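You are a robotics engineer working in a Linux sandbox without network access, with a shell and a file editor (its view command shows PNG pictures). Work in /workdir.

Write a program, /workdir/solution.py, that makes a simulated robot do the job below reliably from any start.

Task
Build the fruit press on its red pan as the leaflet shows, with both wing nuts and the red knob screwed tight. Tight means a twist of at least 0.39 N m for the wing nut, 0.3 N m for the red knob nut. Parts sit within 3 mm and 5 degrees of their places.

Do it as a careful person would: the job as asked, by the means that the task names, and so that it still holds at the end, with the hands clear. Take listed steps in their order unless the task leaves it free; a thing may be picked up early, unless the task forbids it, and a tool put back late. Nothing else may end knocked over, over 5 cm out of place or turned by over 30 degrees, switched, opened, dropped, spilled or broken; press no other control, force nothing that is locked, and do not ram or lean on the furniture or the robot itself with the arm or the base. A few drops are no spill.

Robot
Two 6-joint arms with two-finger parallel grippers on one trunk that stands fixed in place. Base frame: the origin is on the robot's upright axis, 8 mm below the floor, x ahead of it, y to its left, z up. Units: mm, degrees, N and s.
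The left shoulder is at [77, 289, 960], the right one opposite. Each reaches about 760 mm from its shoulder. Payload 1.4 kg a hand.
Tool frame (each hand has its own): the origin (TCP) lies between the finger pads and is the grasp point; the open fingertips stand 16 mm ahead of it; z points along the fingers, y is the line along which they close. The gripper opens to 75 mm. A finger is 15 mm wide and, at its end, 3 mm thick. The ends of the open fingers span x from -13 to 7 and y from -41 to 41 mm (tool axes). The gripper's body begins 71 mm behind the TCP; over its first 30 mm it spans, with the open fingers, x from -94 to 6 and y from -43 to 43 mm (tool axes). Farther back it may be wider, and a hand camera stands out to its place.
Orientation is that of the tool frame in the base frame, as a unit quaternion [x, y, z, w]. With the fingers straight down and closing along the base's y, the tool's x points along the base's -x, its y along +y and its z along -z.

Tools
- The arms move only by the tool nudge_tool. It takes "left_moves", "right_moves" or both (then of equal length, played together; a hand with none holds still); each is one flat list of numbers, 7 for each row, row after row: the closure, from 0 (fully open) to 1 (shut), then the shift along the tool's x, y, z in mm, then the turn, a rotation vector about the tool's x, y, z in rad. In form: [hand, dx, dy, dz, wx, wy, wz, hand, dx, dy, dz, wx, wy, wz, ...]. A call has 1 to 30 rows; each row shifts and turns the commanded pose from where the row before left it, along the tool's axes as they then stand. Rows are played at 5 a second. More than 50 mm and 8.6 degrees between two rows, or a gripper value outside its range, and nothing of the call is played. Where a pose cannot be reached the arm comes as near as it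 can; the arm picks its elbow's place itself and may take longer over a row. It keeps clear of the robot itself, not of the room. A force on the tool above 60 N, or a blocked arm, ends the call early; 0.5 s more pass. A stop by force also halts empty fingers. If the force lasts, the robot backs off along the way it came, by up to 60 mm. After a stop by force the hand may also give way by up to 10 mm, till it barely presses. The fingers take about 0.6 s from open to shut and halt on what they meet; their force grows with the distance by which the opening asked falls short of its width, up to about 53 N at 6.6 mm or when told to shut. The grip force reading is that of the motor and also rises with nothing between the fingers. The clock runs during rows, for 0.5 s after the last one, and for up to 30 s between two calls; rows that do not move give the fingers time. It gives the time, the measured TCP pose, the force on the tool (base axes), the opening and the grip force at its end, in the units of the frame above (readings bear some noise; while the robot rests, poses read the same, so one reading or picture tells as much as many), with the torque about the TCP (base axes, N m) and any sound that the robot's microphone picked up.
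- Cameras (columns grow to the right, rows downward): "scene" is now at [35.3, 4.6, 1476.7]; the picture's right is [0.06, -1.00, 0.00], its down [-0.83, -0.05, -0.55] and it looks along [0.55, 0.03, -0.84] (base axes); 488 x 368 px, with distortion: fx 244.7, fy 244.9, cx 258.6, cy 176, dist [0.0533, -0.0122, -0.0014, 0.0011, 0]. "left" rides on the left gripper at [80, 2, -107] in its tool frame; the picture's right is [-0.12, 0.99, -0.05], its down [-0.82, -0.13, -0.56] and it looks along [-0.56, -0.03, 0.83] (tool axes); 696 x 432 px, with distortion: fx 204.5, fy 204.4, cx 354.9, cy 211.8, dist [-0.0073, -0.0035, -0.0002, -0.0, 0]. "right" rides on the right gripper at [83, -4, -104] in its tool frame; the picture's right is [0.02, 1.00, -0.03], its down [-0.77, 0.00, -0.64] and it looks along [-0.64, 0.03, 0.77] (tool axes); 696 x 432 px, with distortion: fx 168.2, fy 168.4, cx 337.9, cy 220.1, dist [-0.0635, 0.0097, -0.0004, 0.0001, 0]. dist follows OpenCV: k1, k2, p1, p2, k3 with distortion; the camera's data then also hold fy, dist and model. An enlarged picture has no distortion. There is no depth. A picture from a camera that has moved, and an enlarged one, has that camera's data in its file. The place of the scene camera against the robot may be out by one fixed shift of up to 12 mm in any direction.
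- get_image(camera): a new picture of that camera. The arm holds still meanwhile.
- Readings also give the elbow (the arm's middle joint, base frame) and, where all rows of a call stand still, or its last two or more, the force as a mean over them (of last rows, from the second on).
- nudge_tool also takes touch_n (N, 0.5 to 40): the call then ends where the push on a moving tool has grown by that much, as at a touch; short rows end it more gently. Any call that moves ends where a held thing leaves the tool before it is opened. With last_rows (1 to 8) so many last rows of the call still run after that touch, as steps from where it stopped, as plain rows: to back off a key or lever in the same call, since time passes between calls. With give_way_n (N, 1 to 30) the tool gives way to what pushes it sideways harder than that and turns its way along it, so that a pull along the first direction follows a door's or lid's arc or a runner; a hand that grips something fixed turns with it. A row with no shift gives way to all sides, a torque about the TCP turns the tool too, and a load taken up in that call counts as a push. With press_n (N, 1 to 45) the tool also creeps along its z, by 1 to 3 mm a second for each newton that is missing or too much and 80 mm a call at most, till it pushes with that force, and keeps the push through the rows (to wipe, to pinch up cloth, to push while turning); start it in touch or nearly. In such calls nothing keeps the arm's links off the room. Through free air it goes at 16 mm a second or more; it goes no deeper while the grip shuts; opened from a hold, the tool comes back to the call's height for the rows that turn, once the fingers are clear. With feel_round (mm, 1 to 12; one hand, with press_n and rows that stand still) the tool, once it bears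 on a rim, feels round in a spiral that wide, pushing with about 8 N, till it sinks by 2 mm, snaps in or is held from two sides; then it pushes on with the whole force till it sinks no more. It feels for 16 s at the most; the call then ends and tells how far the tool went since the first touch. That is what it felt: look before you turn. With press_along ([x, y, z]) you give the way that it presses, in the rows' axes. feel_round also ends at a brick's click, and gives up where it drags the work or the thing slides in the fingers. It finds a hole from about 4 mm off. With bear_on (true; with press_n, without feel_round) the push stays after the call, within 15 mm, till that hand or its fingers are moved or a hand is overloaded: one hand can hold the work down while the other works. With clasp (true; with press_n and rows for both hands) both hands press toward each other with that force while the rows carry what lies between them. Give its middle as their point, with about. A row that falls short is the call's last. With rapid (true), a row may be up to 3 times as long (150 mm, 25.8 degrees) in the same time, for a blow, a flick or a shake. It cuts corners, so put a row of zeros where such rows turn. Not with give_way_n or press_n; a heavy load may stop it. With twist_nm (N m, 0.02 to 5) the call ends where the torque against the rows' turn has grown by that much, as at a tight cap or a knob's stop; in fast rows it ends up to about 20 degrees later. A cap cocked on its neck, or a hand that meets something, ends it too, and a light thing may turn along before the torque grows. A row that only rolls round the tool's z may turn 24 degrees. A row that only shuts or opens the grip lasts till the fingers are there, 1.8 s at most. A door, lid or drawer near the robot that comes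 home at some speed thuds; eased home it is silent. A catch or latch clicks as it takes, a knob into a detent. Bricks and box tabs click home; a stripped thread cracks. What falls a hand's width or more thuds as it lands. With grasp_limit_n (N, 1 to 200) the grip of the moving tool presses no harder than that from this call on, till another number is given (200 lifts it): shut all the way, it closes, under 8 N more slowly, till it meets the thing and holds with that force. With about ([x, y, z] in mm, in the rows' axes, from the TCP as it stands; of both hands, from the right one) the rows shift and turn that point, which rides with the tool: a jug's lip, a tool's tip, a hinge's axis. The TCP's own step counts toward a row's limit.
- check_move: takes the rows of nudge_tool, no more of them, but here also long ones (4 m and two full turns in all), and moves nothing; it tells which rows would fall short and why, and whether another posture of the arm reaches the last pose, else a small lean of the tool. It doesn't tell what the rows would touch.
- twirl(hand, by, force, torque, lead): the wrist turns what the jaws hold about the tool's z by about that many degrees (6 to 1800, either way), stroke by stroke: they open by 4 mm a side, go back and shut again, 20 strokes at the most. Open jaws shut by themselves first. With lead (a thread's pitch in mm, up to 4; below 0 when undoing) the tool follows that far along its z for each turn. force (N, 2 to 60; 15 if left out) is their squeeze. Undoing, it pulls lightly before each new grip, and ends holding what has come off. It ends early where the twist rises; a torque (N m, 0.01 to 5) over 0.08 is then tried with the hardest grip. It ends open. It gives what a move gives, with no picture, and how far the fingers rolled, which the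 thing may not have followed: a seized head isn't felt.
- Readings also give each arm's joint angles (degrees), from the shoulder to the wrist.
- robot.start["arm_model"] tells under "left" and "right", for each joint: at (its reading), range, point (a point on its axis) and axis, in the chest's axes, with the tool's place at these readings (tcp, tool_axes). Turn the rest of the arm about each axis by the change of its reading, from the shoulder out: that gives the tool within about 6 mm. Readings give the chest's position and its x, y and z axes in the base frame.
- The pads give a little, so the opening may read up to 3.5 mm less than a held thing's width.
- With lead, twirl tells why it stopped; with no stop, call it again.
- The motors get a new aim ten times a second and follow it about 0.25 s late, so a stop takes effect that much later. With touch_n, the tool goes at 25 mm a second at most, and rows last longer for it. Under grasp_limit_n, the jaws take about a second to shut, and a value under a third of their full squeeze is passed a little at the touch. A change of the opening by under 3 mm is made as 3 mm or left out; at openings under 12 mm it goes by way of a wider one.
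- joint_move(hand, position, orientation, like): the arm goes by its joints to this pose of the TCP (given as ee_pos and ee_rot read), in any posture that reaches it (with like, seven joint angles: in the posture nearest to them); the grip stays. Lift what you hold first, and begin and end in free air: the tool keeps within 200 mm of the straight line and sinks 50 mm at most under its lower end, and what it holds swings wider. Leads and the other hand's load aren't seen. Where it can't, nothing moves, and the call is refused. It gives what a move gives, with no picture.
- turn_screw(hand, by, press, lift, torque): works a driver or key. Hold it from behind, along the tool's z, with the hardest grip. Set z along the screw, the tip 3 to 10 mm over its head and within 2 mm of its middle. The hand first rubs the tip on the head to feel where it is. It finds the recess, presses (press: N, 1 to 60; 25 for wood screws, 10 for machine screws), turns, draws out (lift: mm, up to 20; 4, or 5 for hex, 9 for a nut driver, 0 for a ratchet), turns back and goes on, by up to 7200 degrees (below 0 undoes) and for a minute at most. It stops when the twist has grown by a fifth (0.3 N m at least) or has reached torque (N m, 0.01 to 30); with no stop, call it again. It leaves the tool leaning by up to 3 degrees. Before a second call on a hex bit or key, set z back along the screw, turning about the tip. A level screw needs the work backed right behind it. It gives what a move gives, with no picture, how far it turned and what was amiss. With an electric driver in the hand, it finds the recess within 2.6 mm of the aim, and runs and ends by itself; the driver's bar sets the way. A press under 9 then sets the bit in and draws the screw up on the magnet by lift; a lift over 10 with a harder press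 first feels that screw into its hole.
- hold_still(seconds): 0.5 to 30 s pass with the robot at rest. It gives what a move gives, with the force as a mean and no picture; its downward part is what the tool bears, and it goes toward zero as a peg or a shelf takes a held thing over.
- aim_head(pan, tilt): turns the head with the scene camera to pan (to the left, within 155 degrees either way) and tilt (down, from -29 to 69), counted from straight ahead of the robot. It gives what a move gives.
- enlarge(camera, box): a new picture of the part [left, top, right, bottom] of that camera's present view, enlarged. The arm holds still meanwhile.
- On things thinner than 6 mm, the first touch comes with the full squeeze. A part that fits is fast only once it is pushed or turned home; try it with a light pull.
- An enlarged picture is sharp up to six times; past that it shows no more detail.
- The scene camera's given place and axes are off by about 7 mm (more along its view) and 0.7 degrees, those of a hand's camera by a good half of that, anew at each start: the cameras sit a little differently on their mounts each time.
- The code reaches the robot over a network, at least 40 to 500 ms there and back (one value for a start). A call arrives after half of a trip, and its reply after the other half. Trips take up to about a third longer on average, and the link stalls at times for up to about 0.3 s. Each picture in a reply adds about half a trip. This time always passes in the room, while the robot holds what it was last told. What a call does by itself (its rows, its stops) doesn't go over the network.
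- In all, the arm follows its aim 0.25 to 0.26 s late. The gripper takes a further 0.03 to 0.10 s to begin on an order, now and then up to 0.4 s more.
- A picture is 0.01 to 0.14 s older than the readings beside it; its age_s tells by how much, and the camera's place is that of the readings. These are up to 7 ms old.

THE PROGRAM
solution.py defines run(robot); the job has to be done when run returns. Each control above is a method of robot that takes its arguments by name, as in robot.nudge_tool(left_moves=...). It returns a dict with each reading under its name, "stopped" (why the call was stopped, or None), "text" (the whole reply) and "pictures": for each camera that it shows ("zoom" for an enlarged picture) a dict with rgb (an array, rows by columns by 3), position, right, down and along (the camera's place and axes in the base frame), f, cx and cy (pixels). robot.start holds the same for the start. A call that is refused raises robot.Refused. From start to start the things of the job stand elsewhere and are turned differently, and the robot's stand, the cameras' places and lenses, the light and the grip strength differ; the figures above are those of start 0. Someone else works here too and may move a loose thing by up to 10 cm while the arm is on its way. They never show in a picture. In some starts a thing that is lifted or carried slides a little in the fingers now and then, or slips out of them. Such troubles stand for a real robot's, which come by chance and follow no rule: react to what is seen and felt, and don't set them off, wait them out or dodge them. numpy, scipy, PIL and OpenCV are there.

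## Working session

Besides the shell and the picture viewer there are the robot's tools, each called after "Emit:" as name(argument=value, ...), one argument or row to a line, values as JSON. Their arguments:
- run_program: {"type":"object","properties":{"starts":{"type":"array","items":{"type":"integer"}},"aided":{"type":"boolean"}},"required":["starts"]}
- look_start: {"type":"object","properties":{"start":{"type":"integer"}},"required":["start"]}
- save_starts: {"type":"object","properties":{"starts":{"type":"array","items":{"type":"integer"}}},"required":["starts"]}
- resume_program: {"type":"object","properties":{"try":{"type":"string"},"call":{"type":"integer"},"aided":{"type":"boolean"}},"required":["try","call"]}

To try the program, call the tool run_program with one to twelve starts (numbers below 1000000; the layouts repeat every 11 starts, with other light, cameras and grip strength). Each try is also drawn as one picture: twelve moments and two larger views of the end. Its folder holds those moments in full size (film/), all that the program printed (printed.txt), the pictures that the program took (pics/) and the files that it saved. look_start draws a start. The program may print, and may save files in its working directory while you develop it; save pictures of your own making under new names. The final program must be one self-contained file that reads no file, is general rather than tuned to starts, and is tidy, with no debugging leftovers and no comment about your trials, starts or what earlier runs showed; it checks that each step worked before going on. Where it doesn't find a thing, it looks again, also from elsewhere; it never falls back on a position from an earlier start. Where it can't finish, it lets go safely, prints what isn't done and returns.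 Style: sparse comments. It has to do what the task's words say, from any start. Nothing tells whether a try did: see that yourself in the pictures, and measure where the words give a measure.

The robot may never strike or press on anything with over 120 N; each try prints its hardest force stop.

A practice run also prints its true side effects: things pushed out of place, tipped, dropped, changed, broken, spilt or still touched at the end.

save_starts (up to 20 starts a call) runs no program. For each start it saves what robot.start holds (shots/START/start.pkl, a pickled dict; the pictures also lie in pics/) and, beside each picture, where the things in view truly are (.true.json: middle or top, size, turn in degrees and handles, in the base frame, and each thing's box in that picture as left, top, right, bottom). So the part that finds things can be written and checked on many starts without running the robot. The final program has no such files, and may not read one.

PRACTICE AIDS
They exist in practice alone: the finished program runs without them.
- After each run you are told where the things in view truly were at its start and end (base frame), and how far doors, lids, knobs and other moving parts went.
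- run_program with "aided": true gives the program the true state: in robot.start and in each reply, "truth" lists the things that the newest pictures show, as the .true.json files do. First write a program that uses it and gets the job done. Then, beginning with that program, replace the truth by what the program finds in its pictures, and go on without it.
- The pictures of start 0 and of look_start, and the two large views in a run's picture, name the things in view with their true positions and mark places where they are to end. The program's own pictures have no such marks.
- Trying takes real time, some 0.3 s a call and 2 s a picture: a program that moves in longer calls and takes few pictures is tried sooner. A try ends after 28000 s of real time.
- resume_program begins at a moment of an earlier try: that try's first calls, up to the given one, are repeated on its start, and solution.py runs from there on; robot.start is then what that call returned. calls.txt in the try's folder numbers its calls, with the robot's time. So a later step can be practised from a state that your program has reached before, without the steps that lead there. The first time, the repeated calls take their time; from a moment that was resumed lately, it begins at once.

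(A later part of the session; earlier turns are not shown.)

```bash
cd /workdir && cat src/job.py
```

```text
HOVER = 8.0
FLAT = [5, 5, 0.01, 0.0001, 0.0001, 0.05]


class Eyes:
    """Everything that is found out by looking."""

    def __init__(self, rig, world):
        self.rig, self.world = rig, world

    def overview(self):
        return mosaic(self.rig, np.vstack([oblong(230, 850, -600, 600, self.world.table + z) for z in (0, 90)]), 950)

    def survey(self):
        rig, world = self.rig, self.world
        shots, scene = tour(rig), self.overview()
        world.clutter = calibrate(rig, shots, scene)
        for arm, _, _, view in shots:
            tool = view.pose @ inv(arm.mount)
            view.blocks = jaws(tool, arm.width) + [(arm.palm, tool)]
        views = [scene] + [view for _, _, _, view in shots]
        world.find_plinth(views)
        for view in views:
            view.blocks.append((PLINTH, world.plinth))
        world.find_pan(scene, views)
        rig.rebase(world.level(views))
        for kinds in ALIKE[:3]:
            world.find(kinds, views, BENCH, 0.4)
        rig.rebase(world.level(views))
        for least, spare in (0.47, 5), (0.3, 25):
            for kinds in ALIKE:
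                world.find(kinds, views, BENCH, least, spare)
        world.tidy()
        world.find_flats(scene)

    def look(self, points, names=("scene", *SIDE)):
        """Enlarged views of the points from those cameras that face them."""
        rig, views = self.rig, []
        blocks = [(PLINTH, self.world.plinth)] + [block for arm in rig.arms.values() for block in arm.blocks()]
        for name in names:
            x, y, depth = apply(inv(rig.camera(name)), points.mean(axis=0))
            if np.all(np.abs([x, y]) * rig.lens[name]["f"] < 0.6 * depth * np.array(rig.lens[name]["size"])):
                views.append(enlarged(rig, name, *box_around(rig, name, points, 6)))
                views[-1].blocks = blocks
        return views

    def anchor(self, views):
        """Follows the press if it has moved, and corrects each view so that the press fits it."""
        world = self.world
        press, blocks, place = world.press(), world.blocks(*world.built()), world.pan.pose
        places = [place @ upright([0, 0, 0], yaw) for yaw in np.radians([0, -2, 2, -4, 4])]
        start = peaks(scan(press, places, views, 1.5, 10, blocks=blocks, most=150), places, 1.5, 1)[0][1]
        fit = refine(press, start, views, FLAT, blocks, (2, 1.2, 0.7))
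        if norm(gap(fit.pose, place) * [1, 1, 1, 0, 0, 90]) > 1.6 and merit(fit) > 0.2:
            world.move_press(place := fit.pose)
        for view in views:
            seen = refine(press, place, [view], [0.8] * 3 + [0.004] * 3, blocks, (2.5, 1.5, 0.8, 0.5), view.pose)
            view.pose = place @ inv(seen.pose) @ view.pose
        return fit

    def in_hand(self, arm, thing, views):
        """Where a held part is; it can only have slid and turned between the pads."""
        frame, blocks = arm.tool() @ pose(PAD), self.world.blocks(thing)
        step = 2.5 / norm(thing.corners() - frame[:3, 3]).max()
        tips = np.array([0, 1, -1, 2, -2, 3, -3, 4, -4, 5, -5]) * step
        places = frame @ pose(r=rot_y(tips)) @ inv(frame) @ thing.pose
        axes = frame[:3, ::2].T
        scores = scan(thing.shape, places, views, 1.2, 10, axes, blocks)
        scores -= 0.003 * (np.hypot(*np.mgrid[-10:11, -10:11]) + np.abs(tips / step)[:, None, None])
        start = peaks(scores, places, 1.2, 1, axes)[0][1]
        return refine(thing.shape, start, views, [3, 1.5, 3, 0.03, 0.06, 0.03], blocks, frame=frame)

    def standing(self, thing, views, place=None):
        """Where a part stands that should be within a few millimetres of a place."""
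        place, blocks = thing.pose if place is None else place, self.world.blocks(thing)
        step = 2 / norm(thing.shape.corners[:, :2]).max()
        places = [nudged(place, np.r_[0, 0, 0, 0, 0, k * step]) for k in ((0, -1, 1) if thing.kind in SYMMETRY else (0,))]
        scores = scan(thing.shape, places, views, 1.2, 5, blocks=blocks) - 0.004 * np.hypot(*np.mgrid[-5:6, -5:6])
        return refine(thing.shape, peaks(scores, places, 1.2, 1)[0][1], views, [2, 2, 0.7, 0.004, 0.004, 0.1], blocks)

    def seated(self, thing, spot):
        """Where a part is that should have slid down to a spot on the press."""
        views = self.look(np.vstack([thing.corners() + z * UP for z in (-15, 25)]))
        self.anchor(views)
        place = self.world.pan.pose @ spot
        blocks, places = self.world.blocks(thing), raised(place, np.arange(0, 27, 1.5))
        scores = scan(thing.shape, places, views, 1.2, 2, blocks=blocks)
        return refine(thing.shape, peaks(scores, places, 1.2, 1)[0][1], views, [1, 1, 3, 0.03, 0.03, 0.03], blocks)


class Job:
    def __init__(self, robot):
        self.rig, self.world = Rig(robot), World()
        self.eyes = Eyes(self.rig, self.world)
        self.move = self.grip = self.spot = None

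    def target(self, height=0.0):
        return raised(self.world.pan.pose @ self.spot, height)

    def tips(self, height):
        """Where the points of the held part should be that have to find their way in."""
        two = self.move.thing.kind in ("ring", "hoop", "beam")
        return apply(self.target(height), [[-ROD, 0, 0], [ROD, 0, 0]] if two else [[0, 0, 0]])

    def check(self, stopped):
        """After a motion: follows the held part, and complains if it is gone or the arm was stopped."""
        if self.move:
            arm, thing = self.move.arm, self.move.thing
            thing.pose = arm.tool() @ inv(self.grip)
            if not -5 < arm.width - self.move.grasp.width < 3.5:
                raise Trouble(f"the {thing.kind} is not in the fingers as it should be")
        if stopped:
            raise Trouble(f"the arm was stopped ({stopped})")

    def travel(self, arm, target):
        points, load = hand_points(arm, max(arm.width, 75 * (1 - arm.closure))), None
        if self.move and self.move.arm is arm:
            load = self.move.thing
            points = np.vstack([points, apply(inv(self.grip), load.shape.skin)])
        rows = route(arm, Relief(self.world, load), arm.true_pose(arm.wish), target, points)
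        arm.goal = target
        self.check(arm.run(rows))

    def stand_by(self, *but):
        for arm in self.rig.arms.values():
            target = lookout(arm, self.world)
            if arm not in but and norm(gap(target, arm.tool())[:3]) > 70:
                self.travel(arm, target)
                arm.open_to(75)

    def pick(self, move):
        arm, thing, grasp = move.arm, move.thing, move.grasp
        self.stand_by(arm)
        thing.pose = move.source
        height = thing.corners()[:, 2].max() - apply(thing.pose @ grasp.approach, PAD)[2] + 20
        arm.open_to(grasp.opening)
        self.travel(arm, raised(thing.pose, height) @ grasp.approach)
        around = np.vstack([thing.corners() + shift for shift in 10 * polygon(1, 0, 4)])
        fit = self.eyes.standing(thing, self.eyes.look(around, (arm.hand, "scene")))
        if merit(fit) < 0.2:
            raise Trouble(f"the {thing.kind} is no longer where it was")
        thing.pose = fit.pose
        arm.settle(raised(thing.pose, height) @ grasp.approach, 1.5)
        arm.trim()
        self.check(arm.glide(thing.pose @ grasp.approach, 10))
        arm.open_to(0, 3)
        slip = arm.miss() @ arm.goal[:3, :3] * [1, 0, 1]
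        self.move, self.grip, self.spot = move, grasp.tool @ pose(-slip), inv(self.world.pan.pose) @ move.target
        self.check(None)

    def sight(self, anchored=True):
        """Measures how the part sits in the hand."""
        arm, thing = self.move.arm, self.move.thing
        self.check(None)
        views = self.eyes.look(np.vstack([thing.corners() + shift for shift in [*polygon(12, -25, 4), 5 * UP]]))
        if anchored:
            self.eyes.anchor(views)
        fit = self.eyes.in_hand(arm, thing, views)
        if merit(fit) < 0.15:
            raise Trouble(f"the {thing.kind} can't be seen in the fingers")
        change = norm(apply(fit.pose, thing.shape.corners) - thing.corners()).max()
        thing.pose, self.grip = fit.pose, inv(fit.pose) @ arm.tool()
        return change

    def sink(self, height, speed, within):
        """Lowers the part to a height above its target, shaking it if it hangs; tells whether it got there."""
        arm, tips = self.move.arm, self.tips(height)
        self.check(arm.glide(self.target(height) @ self.grip, speed))
        if -arm.miss(tips)[:, 2].min() > within:
            self.check(arm.shake(tips.mean(axis=0), 4))
        return -arm.miss(tips)[:, 2].min() < within

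    def aim(self, height, within=0.8):
        """Holds the part over its target."""
        self.move.arm.settle(self.target(height) @ self.grip, within, self.tips(height))

    def let_go(self):
        arm, thing, width = self.move.arm, self.move.thing, self.move.grasp.width
        self.move = None
        arm.open_to(ajar(width), 2)
        depth = thing.corners()[:, 2].max() - apply(arm.tool(), PAD)[2]
        self.check(arm.glide(drawn_in(arm, raised(arm.goal, [depth + 22]))[0], 10))

    def put_down(self):
        """Stands the part on the table."""
        move = self.move
        self.travel(move.arm, self.target(25) @ self.grip)
        self.sight(False)
        self.aim(12, 2)
        self.sink(-2.5, 4, 15)
        self.let_go()
        move.thing.pose = move.target

    def insert(self, seat):
        move = self.move
        self.travel(move.arm, self.target(seat.entry + HOVER + 6) @ self.grip)
        height = max(seat.entry - 10, move.short)
        for probe in np.vstack([np.zeros((2, 3)), polygon(2, 0, 6)[[0, 3, 1, 4, 2, 5]]]):
            if self.sight() > 4:
                self.aim(seat.entry + HOVER, 2)
                self.sight()
            self.grip = pose(probe) @ self.grip
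            self.aim(seat.entry + HOVER)
            if self.sink(height, 4, 5):
                break
            self.sink(seat.entry + HOVER, 8, 15)
        else:
            raise Trouble(f"the {seat.kind} doesn't go in")
        end = move.short if move.short > 0.5 else -1.5
        for height in np.linspace(height, end, int((height - end) / 40) + 2)[1:]:
            if not self.sink(height, 10, 6):
                raise Trouble(f"the {seat.kind} is stuck")
        self.let_go()

    def fill(self, planner, seat):
        while True:
            move, direct = planner.next_move([thing for thing in self.world.of(seat.kind) if not thing.seat], seat)
            self.pick(move)
            if direct:
                break
            self.put_down()
        self.insert(seat)
        move.thing.pose = self.target()
        fit = self.eyes.seated(move.thing, self.spot)
        move.thing.pose, move.thing.seat = fit.pose, seat
```

```bash
cd /workdir && cat src/head.py src/kin.py src/arm.py
```

```text
"""Builds the fruit press shown on the leaflet."""
import functools
import itertools
from typing import NamedTuple

import cv2
import numpy as np
from scipy import ndimage, sparse
from scipy.spatial import ConvexHull
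from scipy.spatial.transform import Rotation


UP = np.array([0.0, 0.0, 1.0])
SIDE = {"left": -1.0, "right": 1.0}


def norm(v):
    return np.linalg.norm(v, axis=-1)


def unit(v):
    return np.asarray(v, float) / norm(v)[..., None]


def rot(vec):
    return Rotation.from_rotvec(vec).as_matrix()


def rotvec(mat):
    return Rotation.from_matrix(mat).as_rotvec()


def about(axis, angle):
    i, j = (axis + 1) % 3, (axis + 2) % 3
    r = np.zeros(np.shape(angle) + (3, 3))
    r[..., axis, axis] = 1
    r[..., i, i] = r[..., j, j] = np.cos(angle)
    r[..., j, i], r[..., i, j] = np.sin(angle), -np.sin(angle)
    return r


rot_x, rot_y, rot_z = (functools.partial(about, axis) for axis in range(3))


def pose(p=(0, 0, 0), r=np.eye(3)):
    t = np.zeros(np.broadcast_shapes(np.shape(p)[:-1], r.shape[:-2]) + (4, 4))
    t[..., :3, :3], t[..., :3, 3], t[..., 3, 3] = r, p, 1
    return t


inv = np.linalg.inv


def apply(t, points):
    return np.asarray(points, float) @ t[:3, :3].T + t[:3, 3]


def raised(t, height):
    return pose(np.multiply.outer(height, UP)) @ t


def nudged(t, step):
    """t shifted by step[:3] and turned by step[3:] about its own origin, in outer axes."""
    return pose(t[:3, 3] + step[:3], rot(step[3:6]) @ t[:3, :3])


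def gap(a, b):
    """The step that takes b to a."""
    return np.r_[a[:3, 3] - b[:3, 3], rotvec(a[:3, :3] @ b[:3, :3].T)]


def wrap(a, period=2 * np.pi):
    return (a + period / 2) % period - period / 2


def yaw_of(place):
    return np.arctan2(place[1, 0] - place[0, 1], place[0, 0] + place[1, 1])


def lean_of(place):
    return np.degrees(np.arccos(np.clip(place[2, 2], -1, 1)))


def upright(point, yaw):
    return pose(point, rot_z(yaw))


def leaning(azimuth, tilt):
    """Tool axes with the fingers leaning by tilt towards azimuth and closing level."""
    return rot_z(azimuth) @ rot_y(np.pi - tilt)


UPPER, FORE, WRIST, REACH_Z, REACH_X = 264.0, 252.24, 74.0, 166.28, 44.02
BEND = np.radians(103.76)


def base_of(hand):
    return np.array([60.0, -300.0 * SIDE[hand], 960.0])


def chain(hand, q):
    """Tool pose, joint points and joint axes; q is in the right arm's convention."""
    q = np.moveaxis(q, -1, 0)
    column = rot_z(q[0])
    out, n, up = np.moveaxis(column, -1, 0)
    wrist = column @ rot_y(q[1] + q[2] + q[3])
    links = [base_of(hand) + 0 * out, 20 * out, UPPER * (column @ rot_y(q[1]))[..., 2],
             FORE * (column @ rot_y(q[1] + q[2] - BEND))[..., 0], WRIST * wrist[..., 2], 0 * out]
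    points = np.cumsum(np.stack(links, axis=-2), axis=-2)
    r = wrist @ rot_x(q[4]) @ rot_z(q[5])
    return (pose(points[..., 5, :] + r @ [REACH_X, 0, REACH_Z], r), points,
            np.stack([up, n, n, n, wrist[..., 0], r[..., 2]], axis=-2))


def fk(hand, q):
    return chain(hand, q)[0]


def ik(hand, t):
    """Joint angles (elbow up) and the shoulder-to-wrist span."""
    r = t[..., :3, :3]
    x, y, z = np.moveaxis(t[..., :3, 3] - r @ [REACH_X, 0, REACH_Z] - base_of(hand), -1, 0)
    yaw = np.arctan2(y, x)
    r = rot_z(-yaw) @ r
    dip = np.arctan2(r[..., 0, 2], r[..., 2, 2]) % (2 * np.pi)
    r = rot_y(-dip) @ r
    a, b = np.hypot(x, y) - 20 - WRIST * np.sin(dip), z - WRIST * np.cos(dip)
    span = np.hypot(a, b)
    fold = np.arccos(np.clip((span ** 2 - UPPER ** 2 - FORE ** 2) / (2 * UPPER * FORE), -1, 1))
    shoulder = np.arctan2(a, b) - np.arctan2(FORE * np.sin(fold), UPPER + FORE * np.cos(fold))
    elbow = BEND - np.pi / 2 + fold
    return np.stack([yaw, shoulder, elbow, wrap(dip - shoulder - elbow), np.arctan2(-r[..., 1, 2], r[..., 2, 2]),
                     np.arctan2(-r[..., 0, 1], r[..., 0, 0])], axis=-1), span


def read_joints(hand, reply):
    a = np.radians(np.delete(reply[hand + "_joint angles"], 2))
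    a[4] -= np.pi / 2
    a[[0, 4, 5]] *= SIDE[hand]
    return a


def read_pose(hand, reply):
    return pose(reply[hand + "_ee_pos"], Rotation.from_quat(reply[hand + "_ee_rot"]).as_matrix())


class Trouble(Exception):
    """A step didn't work."""


PLAY = np.radians(0.09)
DRAG = np.radians([0.21, 0.25, 0.13, 0.13, 0.24, 0.25])
STIFFNESS = np.array([75, 75, 75, 10, 10, 10])
CREEP = np.radians(0.05)
RUN_UP = np.radians([0.2, 0, 0, 0, 0.4, 0.4])
JOINT_LOW = np.radians([-140, -60, 28, -85, -80, -115])
JOINT_HIGH = np.radians([140, 110, 165, 85, 80, 115])


def sag(hand, q):
    """How far the links hang beyond the motors' readings."""
    tool, points, axes = chain(hand, q)
    masses = [(1, 1.5, (points[1] + points[2]) / 2), (2, 1.0, (points[2] + points[3]) / 2),
              (3, 0.45, points[3]), (4, 0.4, points[4]), (5, 1.0, points[4] + 60 * tool[:3, 2])]
    torque = np.zeros(6)
    for last, mass, at in masses:
        lever = at - points[:last + 1]
        torque[:last + 1] += 0.00981 * mass * (axes[:last + 1, 1] * lever[:, 0] - axes[:last + 1, 0] * lever[:, 1])
    angles = torque * [0, 0.035, 0, 0.29, 0.6, 0]
    angles[4] += 0.1 * np.tanh(torque[4] / 0.05)
    return np.radians(angles)


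def fused_joints(hand, reply):
    """Joint angles from the rounded joint and pose readings together."""
    q = read_joints(hand, reply)
    tool, points, axes = chain(hand, q)
    jacobian = np.vstack([np.cross(axes, tool[:3, 3] - points).T, axes.T, np.eye(6)])
    weight = 1 / np.r_[[0.12] * 3, [0.0007] * 3, [0.0006] * 6]
    miss = np.r_[gap(read_pose(hand, reply), tool), np.zeros(6)]
    return q + np.linalg.lstsq(jacobian * weight[:, None], miss * weight, rcond=None)[0]


def camera_pose(picture):
    u, _, v = np.linalg.svd(np.column_stack([picture["right"], picture["down"], picture["along"]]))
    return pose(picture["position"], u @ v)


def eased(count):
    """Fractions of a path that start and end slowly."""
    speed = np.minimum(1, np.minimum(np.arange(1, count + 1), np.arange(count, 0, -1)) / 2.5)
    return np.cumsum(speed) / speed.sum()


class Arm:
    """One arm: what it is told, what it reads, and the calibrated model of where it truly is."""

    def __init__(self, rig, hand):
        self.rig, self.hand = rig, hand
        start = rig.robot.start
        self.q = self.wish = fused_joints(hand, start)
        self.aim = self.goal = fk(hand, self.q)
        self.offset, self.base = np.zeros(6), np.eye(4)
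        self.mount = inv(self.aim) @ camera_pose(start["pictures"][hand])
        self.palm = palm_shape(self.mount[:3, 3])
        self.bias, self.way = np.zeros(6), np.zeros(6)
        self.slack, self.closure, self.width = 0.0, 0.0, start[hand + "_width"]
        self.force, self.torque = np.zeros(3), np.zeros(3)

    def true_joints(self, q, slack=0.0):
        return q + self.offset + sag(self.hand, q + self.offset) + [slack, 0, 0, 0, 0, 0]

    def true_pose(self, q, slack=0.0):
        return self.base @ fk(self.hand, self.true_joints(q, slack))

    def tool(self):
        return self.true_pose(self.q, self.slack)

    def posture(self, tool):
        return ik(self.hand, inv(self.base) @ tool)

    def joints_for(self, tool):
        q = self.posture(tool)[0]
        return q - self.offset - sag(self.hand, q)

    def margin(self, tool):
        """Degrees left to the nearest joint limit or to full stretch; negative when out of reach."""
        q = self.posture(tool)[0] - self.offset
        return np.degrees(np.minimum(q - JOINT_LOW, JOINT_HIGH - q).min(axis=-1))

    def links(self, tool):
        """Points along the middle of the upper arm, the forearm and the wrist."""
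        _, points, axes = chain(self.hand, self.posture(tool)[0])
        shoulder, elbow, bend, wrist = np.moveaxis(points[..., 1:5, :], -2, 0)
        ends = [(shoulder, elbow), (elbow, bend), (bend, wrist), (wrist - 60 * axes[..., 4, :], wrist + 60 * axes[..., 4, :])]
        return apply(self.base, np.concatenate([np.linspace(a, b, 8, axis=-2) for a, b in ends], axis=-2)[..., 3:, :])

    def blocks(self):
        """The arm's shapes, where they are now."""
        tool = self.tool()
        return jaws(tool, self.width) + [(self.palm, tool)] + [(LINK, pose(p)) for p in self.links(tool)[::2]]

    def note(self, reply, passed=()):
        q = fused_joints(self.hand, reply)
        last = self.q[0]
        for angle in [a for a in passed if abs(a - q[0]) > 6 * PLAY] + [q[0]]:
            self.slack = float(np.clip(self.slack - (angle - last), -PLAY, PLAY))
            last = angle
        self.q = q
        self.width = reply[self.hand + "_width"]
        self.force = np.array(reply[self.hand + "_ft_force"])
        self.torque = np.array(reply[self.hand + "_ft_torque"])

    def trim(self):
        """Puts part of the joints' present lag down to their load, so that further rows make up for it."""
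        lag = self.wish - self.q - [self.slack, 0, 0, 0, 0, 0]
        self.bias = self.bias + np.clip(lag * np.interp(np.abs(lag), [0.003, 0.015], [0.35, 0.9]), -0.04, 0.04)

    def run(self, joints, rest=1, **options):
        """Plays motor joint angles, one row each, leading each joint by its friction; tells why it stopped, if it did."""
        joints = list(joints) + [joints[-1]] * rest
        for first in range(0, len(joints), 30):
            rows, batch, before = [], joints[first:first + 30], (self.aim, self.wish, self.way)
            for q in batch:
                self.way = np.where(np.abs(q - self.wish) > CREEP, np.sign(q - self.wish), self.way)
                step = inv(self.aim) @ fk(self.hand, q + self.bias + DRAG * self.way)
                shift, turn = step[:3, 3].round(1), rotvec(step[:3, :3]).round(3)
                rows += [self.closure, *shift, *turn]
                self.aim, self.wish = self.aim @ pose(shift, rot(turn)), q
            try:
                reply = self.rig.robot.nudge_tool(**{self.hand + "_moves": [float(x) for x in rows]}, **options)
            except self.rig.robot.Refused as refusal:
                self.aim, self.wish, self.way = before
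                raise Trouble(f"a move was refused ({refusal})")
            self.rig.note(reply, self, [q[0] for q in batch])
            if reply["stopped"]:
                self.aim, self.wish, self.goal = fk(self.hand, self.q), self.q, self.tool()
                self.bias, self.way = np.zeros(6), np.zeros(6)
                return reply["stopped"]
        return None

    def rows(self, path, speed=38.0, turn=0.115):
        """Motor joint angles along path(0..1), within so many mm and rad a row."""
        marks = np.linspace(0, 1, 31)
        poses = fk(self.hand, np.array([path(s) for s in marks]))
        steps = np.array([gap(b, a) for a, b in zip(poses, poses[1:])])
        total = np.r_[0, np.cumsum(np.maximum(norm(steps[:, :3]) / speed, norm(steps[:, 3:]) / turn) + 1e-6)]
        count = int(np.ceil(total[-1] + min(1.8, total[-1] * 1.2) + 0.01))
        return [path(s) for s in np.interp(eased(count) * total[-1], total, marks)]

    def line(self, start, end, speed=38.0):
        step = gap(end, start)
        return self.rows(lambda s: self.joints_for(nudged(start, s * step)), speed)

    def through(self, stops):
        marks = np.linspace(0, 1, len(stops))
        return self.rows(lambda s: np.array([np.interp(s, marks, angles) for angles in np.transpose(stops)]))

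    def swing(self, q, **options):
        """Straight in joint space to the given motor angles."""
        self.goal = self.true_pose(q)
        return self.run(self.through([self.wish, q]), **options)

    def glide(self, target, speed=20.0, **options):
        """In a straight line to a true tool pose."""
        start, self.goal = self.true_pose(self.wish), target
        return self.run(self.line(start, target, speed), **options)

    def miss(self, points=None):
        """How far points that ride with the tool still are from these goals."""
        points = self.goal[:3, 3] if points is None else points
        return points - apply(self.tool() @ inv(self.goal), points)

    def settle(self, target, within=0.8, points=None):
        """Brings the tool down to a pose in free air, each joint always from the same side."""
        self.goal, q = target, self.joints_for(target)
        back = self.joints_for(raised(target, 8)) + RUN_UP - q
        for _ in range(4):
            self.trim()
            if self.run(self.through([self.wish, q + back]) + [q + back * s for s in (1, 0.6, 0.3, 0.1, 0)], 0):
                raise Trouble("the hand met something")
            if norm(self.miss(points) * [1, 1, 0.3]).max() < within:
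                break

    def lead(self, point, force, torque=(0, 0, 0)):
        """By how much the joints must be told to go on to exert a force at a point, and a torque."""
        _, points, axes = chain(self.hand, self.true_joints(self.q))
        return ((np.cross(point - apply(self.base, points), force) / 1000 + torque) * axes).sum(axis=1) / STIFFNESS

    def shake(self, point, force):
        """Where the tool is held up above its goal, bears straight down on a point and rocks."""
        resting = self.joints_for(raised(self.goal, -self.miss(point)[2]))
        pushes = [0 * UP, -UP / 3, -2 * UP / 3, *np.tile(polygon(0.22, -1, 6), (2, 1)), -2 * UP / 3, -UP / 3]
        return self.run([resting + self.lead(point, force * push) for push in pushes] + [self.wish])

    def open_to(self, width, rest=1, **options):
        self.closure = float(np.clip(1 - width / 75, 0, 1))
        return self.run([self.wish], rest, **options)


class Rig:
    """The robot: both arms and the scene camera."""

    def __init__(self, robot):
        self.robot = robot
        self.arms = {hand: Arm(self, hand) for hand in SIDE}
        self.scene = camera_pose(robot.start["pictures"]["scene"])
        self.lens = {name: {k: v for k, v in picture.items() if k != "rgb"} | {"size": picture["rgb"].shape[1::-1]}
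                     for name, picture in robot.start["pictures"].items()}
        self.reply = robot.start

    def note(self, reply, mover=None, passed=()):
        self.reply = reply
        for arm in self.arms.values():
            arm.note(reply, passed if arm is mover else ())

    def camera(self, name):
        return self.scene if name == "scene" else self.arms[name].tool() @ self.arms[name].mount

    def rebase(self, change):
        self.scene = change @ self.scene
        for arm in self.arms.values():
            arm.base = change @ arm.base
            arm.goal = arm.true_pose(arm.wish)
```

```bash
cd /workdir && cat src/plan.py
```

```text
CELL, CORNER, CELLS = 1.5, np.array([-90.0, -750.0]), np.array([720, 1000])
MARGINS = [1.5, 3, 4.5, 7.5, 12, 18, 30, 42]
CRAMP = np.array([12, 5, 2.2, 0.7, 0])
PAD = np.array([-0.75, 0, 9.1])
LEDGE, DETOUR = 16.0, 4.0
TILTS = np.radians(np.arange(-30, 91, 7.5))


class Relief:
    """The heights of everything on the table, widened by each of the margins."""

    def __init__(self, world, but=None, bare=None, more=()):
        heights, ledges = (np.full(CELLS, world.table + z, np.float32) for z in (TRAY, LEDGE))
        if bare is not None:
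            corners = apply(bare, but.shape.corners)
            middle, radius = cv2.minEnclosingCircle(self.cells(corners)[:, ::-1].astype(np.float32))
            for ground in heights, ledges:
                cv2.circle(ground, np.int32(middle), int(radius + 22 / CELL), corners[:, 2].min(), -1)
        for point in world.clutter[np.argsort(world.clutter[:, 2])]:
            cv2.circle(heights, self.cells(point)[::-1], int(14 / CELL), point[2] + 4, -1)
        for shape, place in [(PLINTH, world.plinth), *world.blocks(but), *more]:
            for solid in shape.solids:
                self.stamp(heights, solid, place)
        self.maps = []
        for step in np.diff([0, *MARGINS]) / CELL:
            disc = norm(np.moveaxis(np.mgrid[-step:step + 1, -step:step + 1], 0, -1)) < step + 0.3
            heights = cv2.dilate(heights, disc.astype(np.uint8))
            self.maps.append(heights.ravel())
            heights = np.maximum(heights, ledges)

    @staticmethod
    def cells(points):
        return np.clip(((points[..., :2] - CORNER) / CELL + 0.5).astype(np.int32), 0, CELLS - 1)

    def stamp(self, heights, solid, place):
        cells = self.cells(apply(place, solid.corners))
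        window = tuple(slice(a, b + 1) for a, b in zip(cells.min(axis=0), cells.max(axis=0)))
        planes = solid.planes @ inv(place)
        rise = np.where(np.abs(planes[:, 2]) < 1e-4, 1e-4, planes[:, 2])
        z = (0.4 - (np.moveaxis(np.mgrid[window], 0, -1) * CELL + CORNER) @ planes[:, :2].T - planes[:, 3]) / rise
        top, bottom = z[..., rise > 0].min(axis=-1), z[..., rise < 0].max(axis=-1)
        heights[window] = np.maximum(heights[window], np.where(top > bottom, top - 0.4, 0))

    def excess(self, points, levels):
        """For each level of margin, how far each set of points must rise to be clear."""
        cells = self.cells(points) @ [CELLS[1], 1]
        return np.array([(self.maps[level][cells] - points[..., 2]).max(axis=-1) for level in levels])

    def lift(self, arm, tools, points, levels):
        """The same for tool poses, with points that ride on the tool, and with the arm."""
        placed = points @ np.swapaxes(tools[:, :3, :3], 1, 2) + tools[:, None, :3, 3]
        return np.maximum(self.excess(placed, levels) + 1.5, self.excess(arm.links(tools), [-1]) + 44)


def hand_points(arm, opening):
    return np.vstack([arm.palm.skin] + [apply(at, shape.skin) for shape, at in jaws(np.eye(4), opening)])


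def ajar(width):
    return max(width + 6, 12.5)


class Grasp(NamedTuple):
    """The tool in the part's frame once the jaws have shut, and before that, as they may turn the part."""
    tool: np.ndarray
    width: float
    approach: np.ndarray
    opening: float
    cost: float


class Hold(NamedTuple):
    """Where to pinch a part: the height of the fingertips, the width there, and the hand's azimuth in degrees."""
    low: float
    width: float
    cost: float = 0.0
    azimuth: float = 0.0
    at: tuple = (0, 0)
    twist: float = 0.0


def band_holds(radius, width, depths):
    return [Hold(low, width, cost + abs(along) / 10, flat + side, turned([radius, along, 0], np.radians(flat))[:2])
            for flat in (45, 90, 135) for side in (-90, 90) for along in (-9, 0, 9) for low, cost in depths]


def stave_holds(low, cost):
    return ([Hold(low, 11, cost + abs(x) / 8, at=(x, 0)) for x in (-7, 0, 7)] +
            [Hold(low, 11, cost + 1 + abs(twist) / 7, twist=twist) for twist in (-36, -24, -12, 12, 24, 36)] +
            [Hold(low, 31.6, cost + 0.5, 90)])


HOLDS = {
    "ring": band_holds(52.2, 17.6, [(4, 0)]),
    "hoop": band_holds(60.55, 2.7, [(6, 0), (8, 0.7)]),
    "stave": stave_holds(72, 0) + stave_holds(80, 1) + [Hold(84, 11, 3), Hold(84, 31.6, 3, 90)],
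    "long sleeve": [Hold(40, 17.5), Hold(47, 17.5, 0.7)],
    "short sleeve": [Hold(21, 17.5), Hold(28, 17.5, 0.7)],
    "plate": [Hold(100, 20.4), Hold(106, 20.4, 1)],
    "beam": [Hold(70, 11), Hold(70, 11, 0, 90), Hold(5, 31.4, 1)],
    "nut": [Hold(3, 18.8, abs(skew) / 9, skew) for skew in (-17, 0, 17)] +
           [Hold(10, 42, 3 + abs(skew) / 9, 90 + skew) for skew in (-15, 0, 15)],
    "handle": [Hold(2.6, 8.2, 0, azimuth, (24, 0)) for azimuth in (0, 180)],
    "knob": [Hold(5, 29.5)],
}


def grasps(holds, size):
    found = []
    for hold, tilt in itertools.product(holds, TILTS):
        axes = leaning(np.radians(hold.azimuth), tilt)
        pad = np.r_[hold.at, hold.low] * size + UP * 6.4 * (np.cos(tilt) + abs(np.sin(tilt)))
        tool, width = pose(pad - axes @ PAD, axes), hold.width * size
        found.append(Grasp(tool, width, upright([0, 0, 0], np.radians(hold.twist)) @ tool,
                           max(width + 11, 16) + 0.5 * abs(hold.twist), hold.cost + 1.5 * tilt ** 2))
    return found


def twins(kind, shape):
    """The turns that leave a part looking the same."""
    count = SYMMETRY.get(kind, 24)
    spins = upright([0, 0, 0], np.arange(count) * 2 * np.pi / count)
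    if kind in ("stave", "long sleeve", "short sleeve"):
        return np.vstack([spins, spins @ pose(UP * shape.corners[:, 2].max(), rot_x(np.pi))])
    return spins


def rate(arm, relief, tools, opening, rise, drop=0.0):
    """What it costs to come straight down by rise to each tool pose, and how far above it to let go."""
    cost, short = np.full(len(tools), np.inf), np.zeros(len(tools))
    margin = np.minimum(arm.margin(tools), arm.margin(raised(tools, rise)) + 3)
    usable = np.flatnonzero((margin > 3) & (tools[:, 2, 2] < 0.1))
    points = hand_points(arm, opening)
    for some in np.array_split(usable, len(usable) // 100 + 1):
        lift = relief.lift(arm, tools[some], points, range(len(CRAMP))).clip(0)
        price = np.where(lift > drop, np.inf, CRAMP[:, None] + 3 * lift / (drop + 3))
        cost[some] = price.min(axis=0) + (18 - margin[some]).clip(0) ** 2 / 45
        short[some] = lift[price.argmin(axis=0), np.arange(len(some))]
    return cost, short


class Reach(NamedTuple):
    """For each of a list of grasps, the best way for an arm to hold a part at one place."""
    cost: np.ndarray
    part: np.ndarray
    short: np.ndarray


def reach(arm, relief, places, tools, openings, rise, drop=0.0):
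    tools, openings = np.array(tools), np.array(openings)
    best = Reach(np.zeros(len(tools)), np.zeros(tools.shape), np.zeros(len(tools)))
    for opening in np.unique(openings):
        some = np.flatnonzero(openings == opening)
        rated = rate(arm, relief, (places @ tools[some, None]).reshape(-1, 4, 4), opening, rise, drop)
        cost, short = np.reshape(rated, (2, len(some), -1))
        pick = np.arange(len(some)), cost.argmin(axis=1)
        best.cost[some], best.part[some], best.short[some] = cost[pick], places[pick[1]], short[pick]
    return best


class Move(NamedTuple):
    cost: float
    arm: Arm
    thing: Thing
    grasp: Grasp
    source: np.ndarray
    target: np.ndarray
    short: float


class Planner:
    """Chooses arm, grasp and part for one kind of part."""

    def __init__(self, rig, world, kind):
        self.arms, self.world = list(rig.arms.values()), world
        self.grasps, self.twins = grasps(HOLDS[kind], world.size), twins(kind, world.shapes[kind])

    def picks(self, relief, place):
        return {arm: reach(arm, relief, place @ self.twins, [g.approach for g in self.grasps],
                           [g.opening for g in self.grasps], 35) for arm in self.arms}

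    def puts(self, relief, place, entry=20.0, drop=0.0):
        return {arm: reach(arm, relief, place @ self.twins, [g.tool for g in self.grasps],
                           [ajar(g.width) for g in self.grasps], entry + 15, drop) for arm in self.arms}

    def join(self, thing, picks, puts):
        total = np.array([picks[arm].cost + puts[arm].cost + [g.cost for g in self.grasps] for arm in self.arms])
        which, k = np.unravel_index(total.argmin(), total.shape)
        arm = self.arms[which]
        return Move(total.min(), arm, thing, self.grasps[k], picks[arm].part[k], puts[arm].part[k], puts[arm].short[k])

    def stops(self, thing):
        """Free places where a part could be stood, each with the relief to judge it by."""
        for spot in free_spots(self.world, thing):
            relief = Relief(self.world, thing, pose(spot))
            for yaw in turns(thing.kind, 22.5):
                yield relief, upright(spot, yaw)

    def next_move(self, things, seat):
        """The best move towards the seat, and whether it ends there or at a stop where the grasp is changed."""
        puts = self.puts(Relief(self.world), self.world.pan.pose @ seat.place, seat.entry, seat.drop)
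        picks = {thing: self.picks(Relief(self.world, thing, thing.pose), thing.pose) for thing in things}
        best = min((self.join(thing, picks[thing], puts) for thing in things), key=lambda move: move.cost)
        cost, direct = best.cost, True
        if cost > DETOUR + 3:
            thing = min(things, key=lambda t: min((r.cost + [g.cost for g in self.grasps]).min() for r in picks[t].values()))
            for relief, place in self.stops(thing):
                first = self.join(thing, picks[thing], self.puts(relief, place))
                total = first.cost + DETOUR
                if total < cost and (total := total + self.join(thing, self.picks(relief, place), puts).cost) < cost:
                    best, cost, direct = first, total, False
        if not np.isfinite(cost):
            raise Trouble(f"no arm can bring a {seat.kind} to its place")
        return best, direct

    def order(self, group):
        """The seats in an order that leaves room for the fingers: the reverse of taking the easiest out first."""
        world, order = self.world, []
        standing = {Thing(seat.kind, world.shapes[seat.kind], world.pan.pose @ seat.place): seat for seat in group}

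        def effort(thing):
            relief = Relief(world, more=[(other.shape, other.pose) for other in standing if other is not thing])
            puts = self.puts(relief, thing.pose, standing[thing].entry, standing[thing].drop)
            return min((r.cost + [g.cost for g in self.grasps]).min() for r in puts.values())

        while standing:
            order.insert(0, standing.pop(min(standing, key=effort)))
        return order


def free_spots(world, thing):
    """A few flat places, well apart and near the pan, with room for the part."""
    footprint = np.vstack([polygon(r, 0, 16) for r in np.linspace(0, norm(thing.shape.corners[:, :2]).max(), 5)])
    spots = world.flats[np.argsort(norm(world.flats - world.pan.at * [0.8, 0.3, 1]))]
    crowded = Relief(world, thing).excess((spots * [1, 1, 0] + UP * (world.table + LEDGE + 1))[:, None] + footprint, [6])[0] > 0
    chosen = []
    for spot in spots[~crowded]:
        if all(norm(spot - other) > 70 for other in chosen):
            chosen.append(spot)
    return chosen[:7]


def drawn_in(arm, tools):
    """The nearest poses that the arm can reach."""
    q = arm.posture(tools)[0]
    q += np.outer((JOINT_LOW[2] + arm.offset[2] - q[:, 2]).clip(0), [0, -0.5, 1, -0.5, 0, 0])
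    return arm.base @ fk(arm.hand, q.clip(JOINT_LOW + arm.offset, JOINT_HIGH + arm.offset))


def route(arm, relief, start, end, points, level=5):
    """Rows that go up from one tool pose, over everything, and down to another."""
    columns = []
    for tool in start, end:
        stack = drawn_in(arm, raised(tool, np.arange(0, 330, 15)))
        tight, free = relief.lift(arm, stack, points, [0, level])
        blocked = (tight > 0) & (norm(stack[:, :2, 3] - tool[:2, 3]) > 1.5)
        stack = stack[:np.argmax(np.r_[False, blocked[1:], True])]
        columns.append([stack[:k + 1] for k in np.flatnonzero(free[:len(stack)] < -1.5 * level)[::-1][::2]])
    detours = [(a, b, bow) for a, b in itertools.product(*columns) for bow in (0, 0.15, 0.3, 0.5)]
    along = np.linspace(0, 1, 45)[:, None]
    for up, down, bow in sorted(detours, key=lambda d: len(d[0]) + len(d[1]) + 20 * d[2]):
        hump = np.array([0, -bow, bow / 3, 0, 0, 0])
        path = lambda a, b, s: a + s * (b - a) + 4 * s * (1 - s) * hump
        tools = arm.base @ fk(arm.hand, path(arm.posture(up[-1])[0], arm.posture(down[-1])[0], along))
        if relief.lift(arm, tools, points, [level]).max() < -1.5 * level:
            up, down = [np.array([arm.joints_for(tool) for tool in column]) for column in ([start, *up[1:]], [end, *down[1:]])]
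            return arm.through(up) + arm.rows(functools.partial(path, up[-1], down[-1])) + arm.through(down[::-1])
    if level > 2:
        return route(arm, relief, start, end, points, level - 1)
    raise Trouble("there is no clear way for the arm")


def lookout(arm, world):
    """A tool pose to one side, above everything, from which the hand's camera sees the press."""
    press = world.pan.at + 90 * UP
    spots = [[x, np.clip(press[1] - SIDE[arm.hand] * aside, -600, 600), world.table + 310]
             for x in (240, 290, 340) for aside in (380, 440)]
    tools = np.array([pose(spot, leaning(SIDE[arm.hand] * azimuth, tilt)) for spot in spots
                      for azimuth in np.radians(np.arange(10, 90, 8)) for tilt in np.radians([35, 43, 51, 59])])
    seen = unit((inv(tools) @ np.r_[press, 1])[:, :3] - arm.mount[:3, 3])
    return tools[np.argmin(norm(seen - unit([-0.35, 0, 1])) + (10 - arm.margin(tools)).clip(0))]


class Seat(NamedTuple):
    """Where a part belongs in the pan's frame, how far above that it enters, and from how high it may be let go."""
    kind: str
    place: np.ndarray
    entry: float
    drop: float


def seats(size):
    def seat(kind, x, z, top, drop, turn=0.0, yaw=0.0):
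        return Seat(kind, upright([0, 0, 0], turn) @ upright([x * size, 0, z * size], yaw), (top - z) * size, drop)

    return [[seat("ring", 0, 0, ROD_TOP, 6)],
            [seat("stave", 52.2, 3, 16.3, 6, k * np.pi / 4, np.pi / 2) for k in range(8)],
            [seat("long sleeve", x, 10.5, ROD_TOP, 45) for x in (-ROD, ROD)],
            [seat("hoop", 0, 71.3, ROD_TOP, 23)],
            [seat("plate", 0, 0, 96, 3)],
            [seat("short sleeve", x, 87.8, ROD_TOP, 10) for x in (-ROD, ROD)],
            [seat("beam", 0, 130.2, ROD_TOP, 3)],
            [seat("nut", x, 144.2, ROD_TOP, 2) for x in (-ROD, ROD)],
            [seat("handle", 0, 198.5, 222.2, 2)],
            [seat("knob", 0, 210.9, 222.2, 2)]]
```

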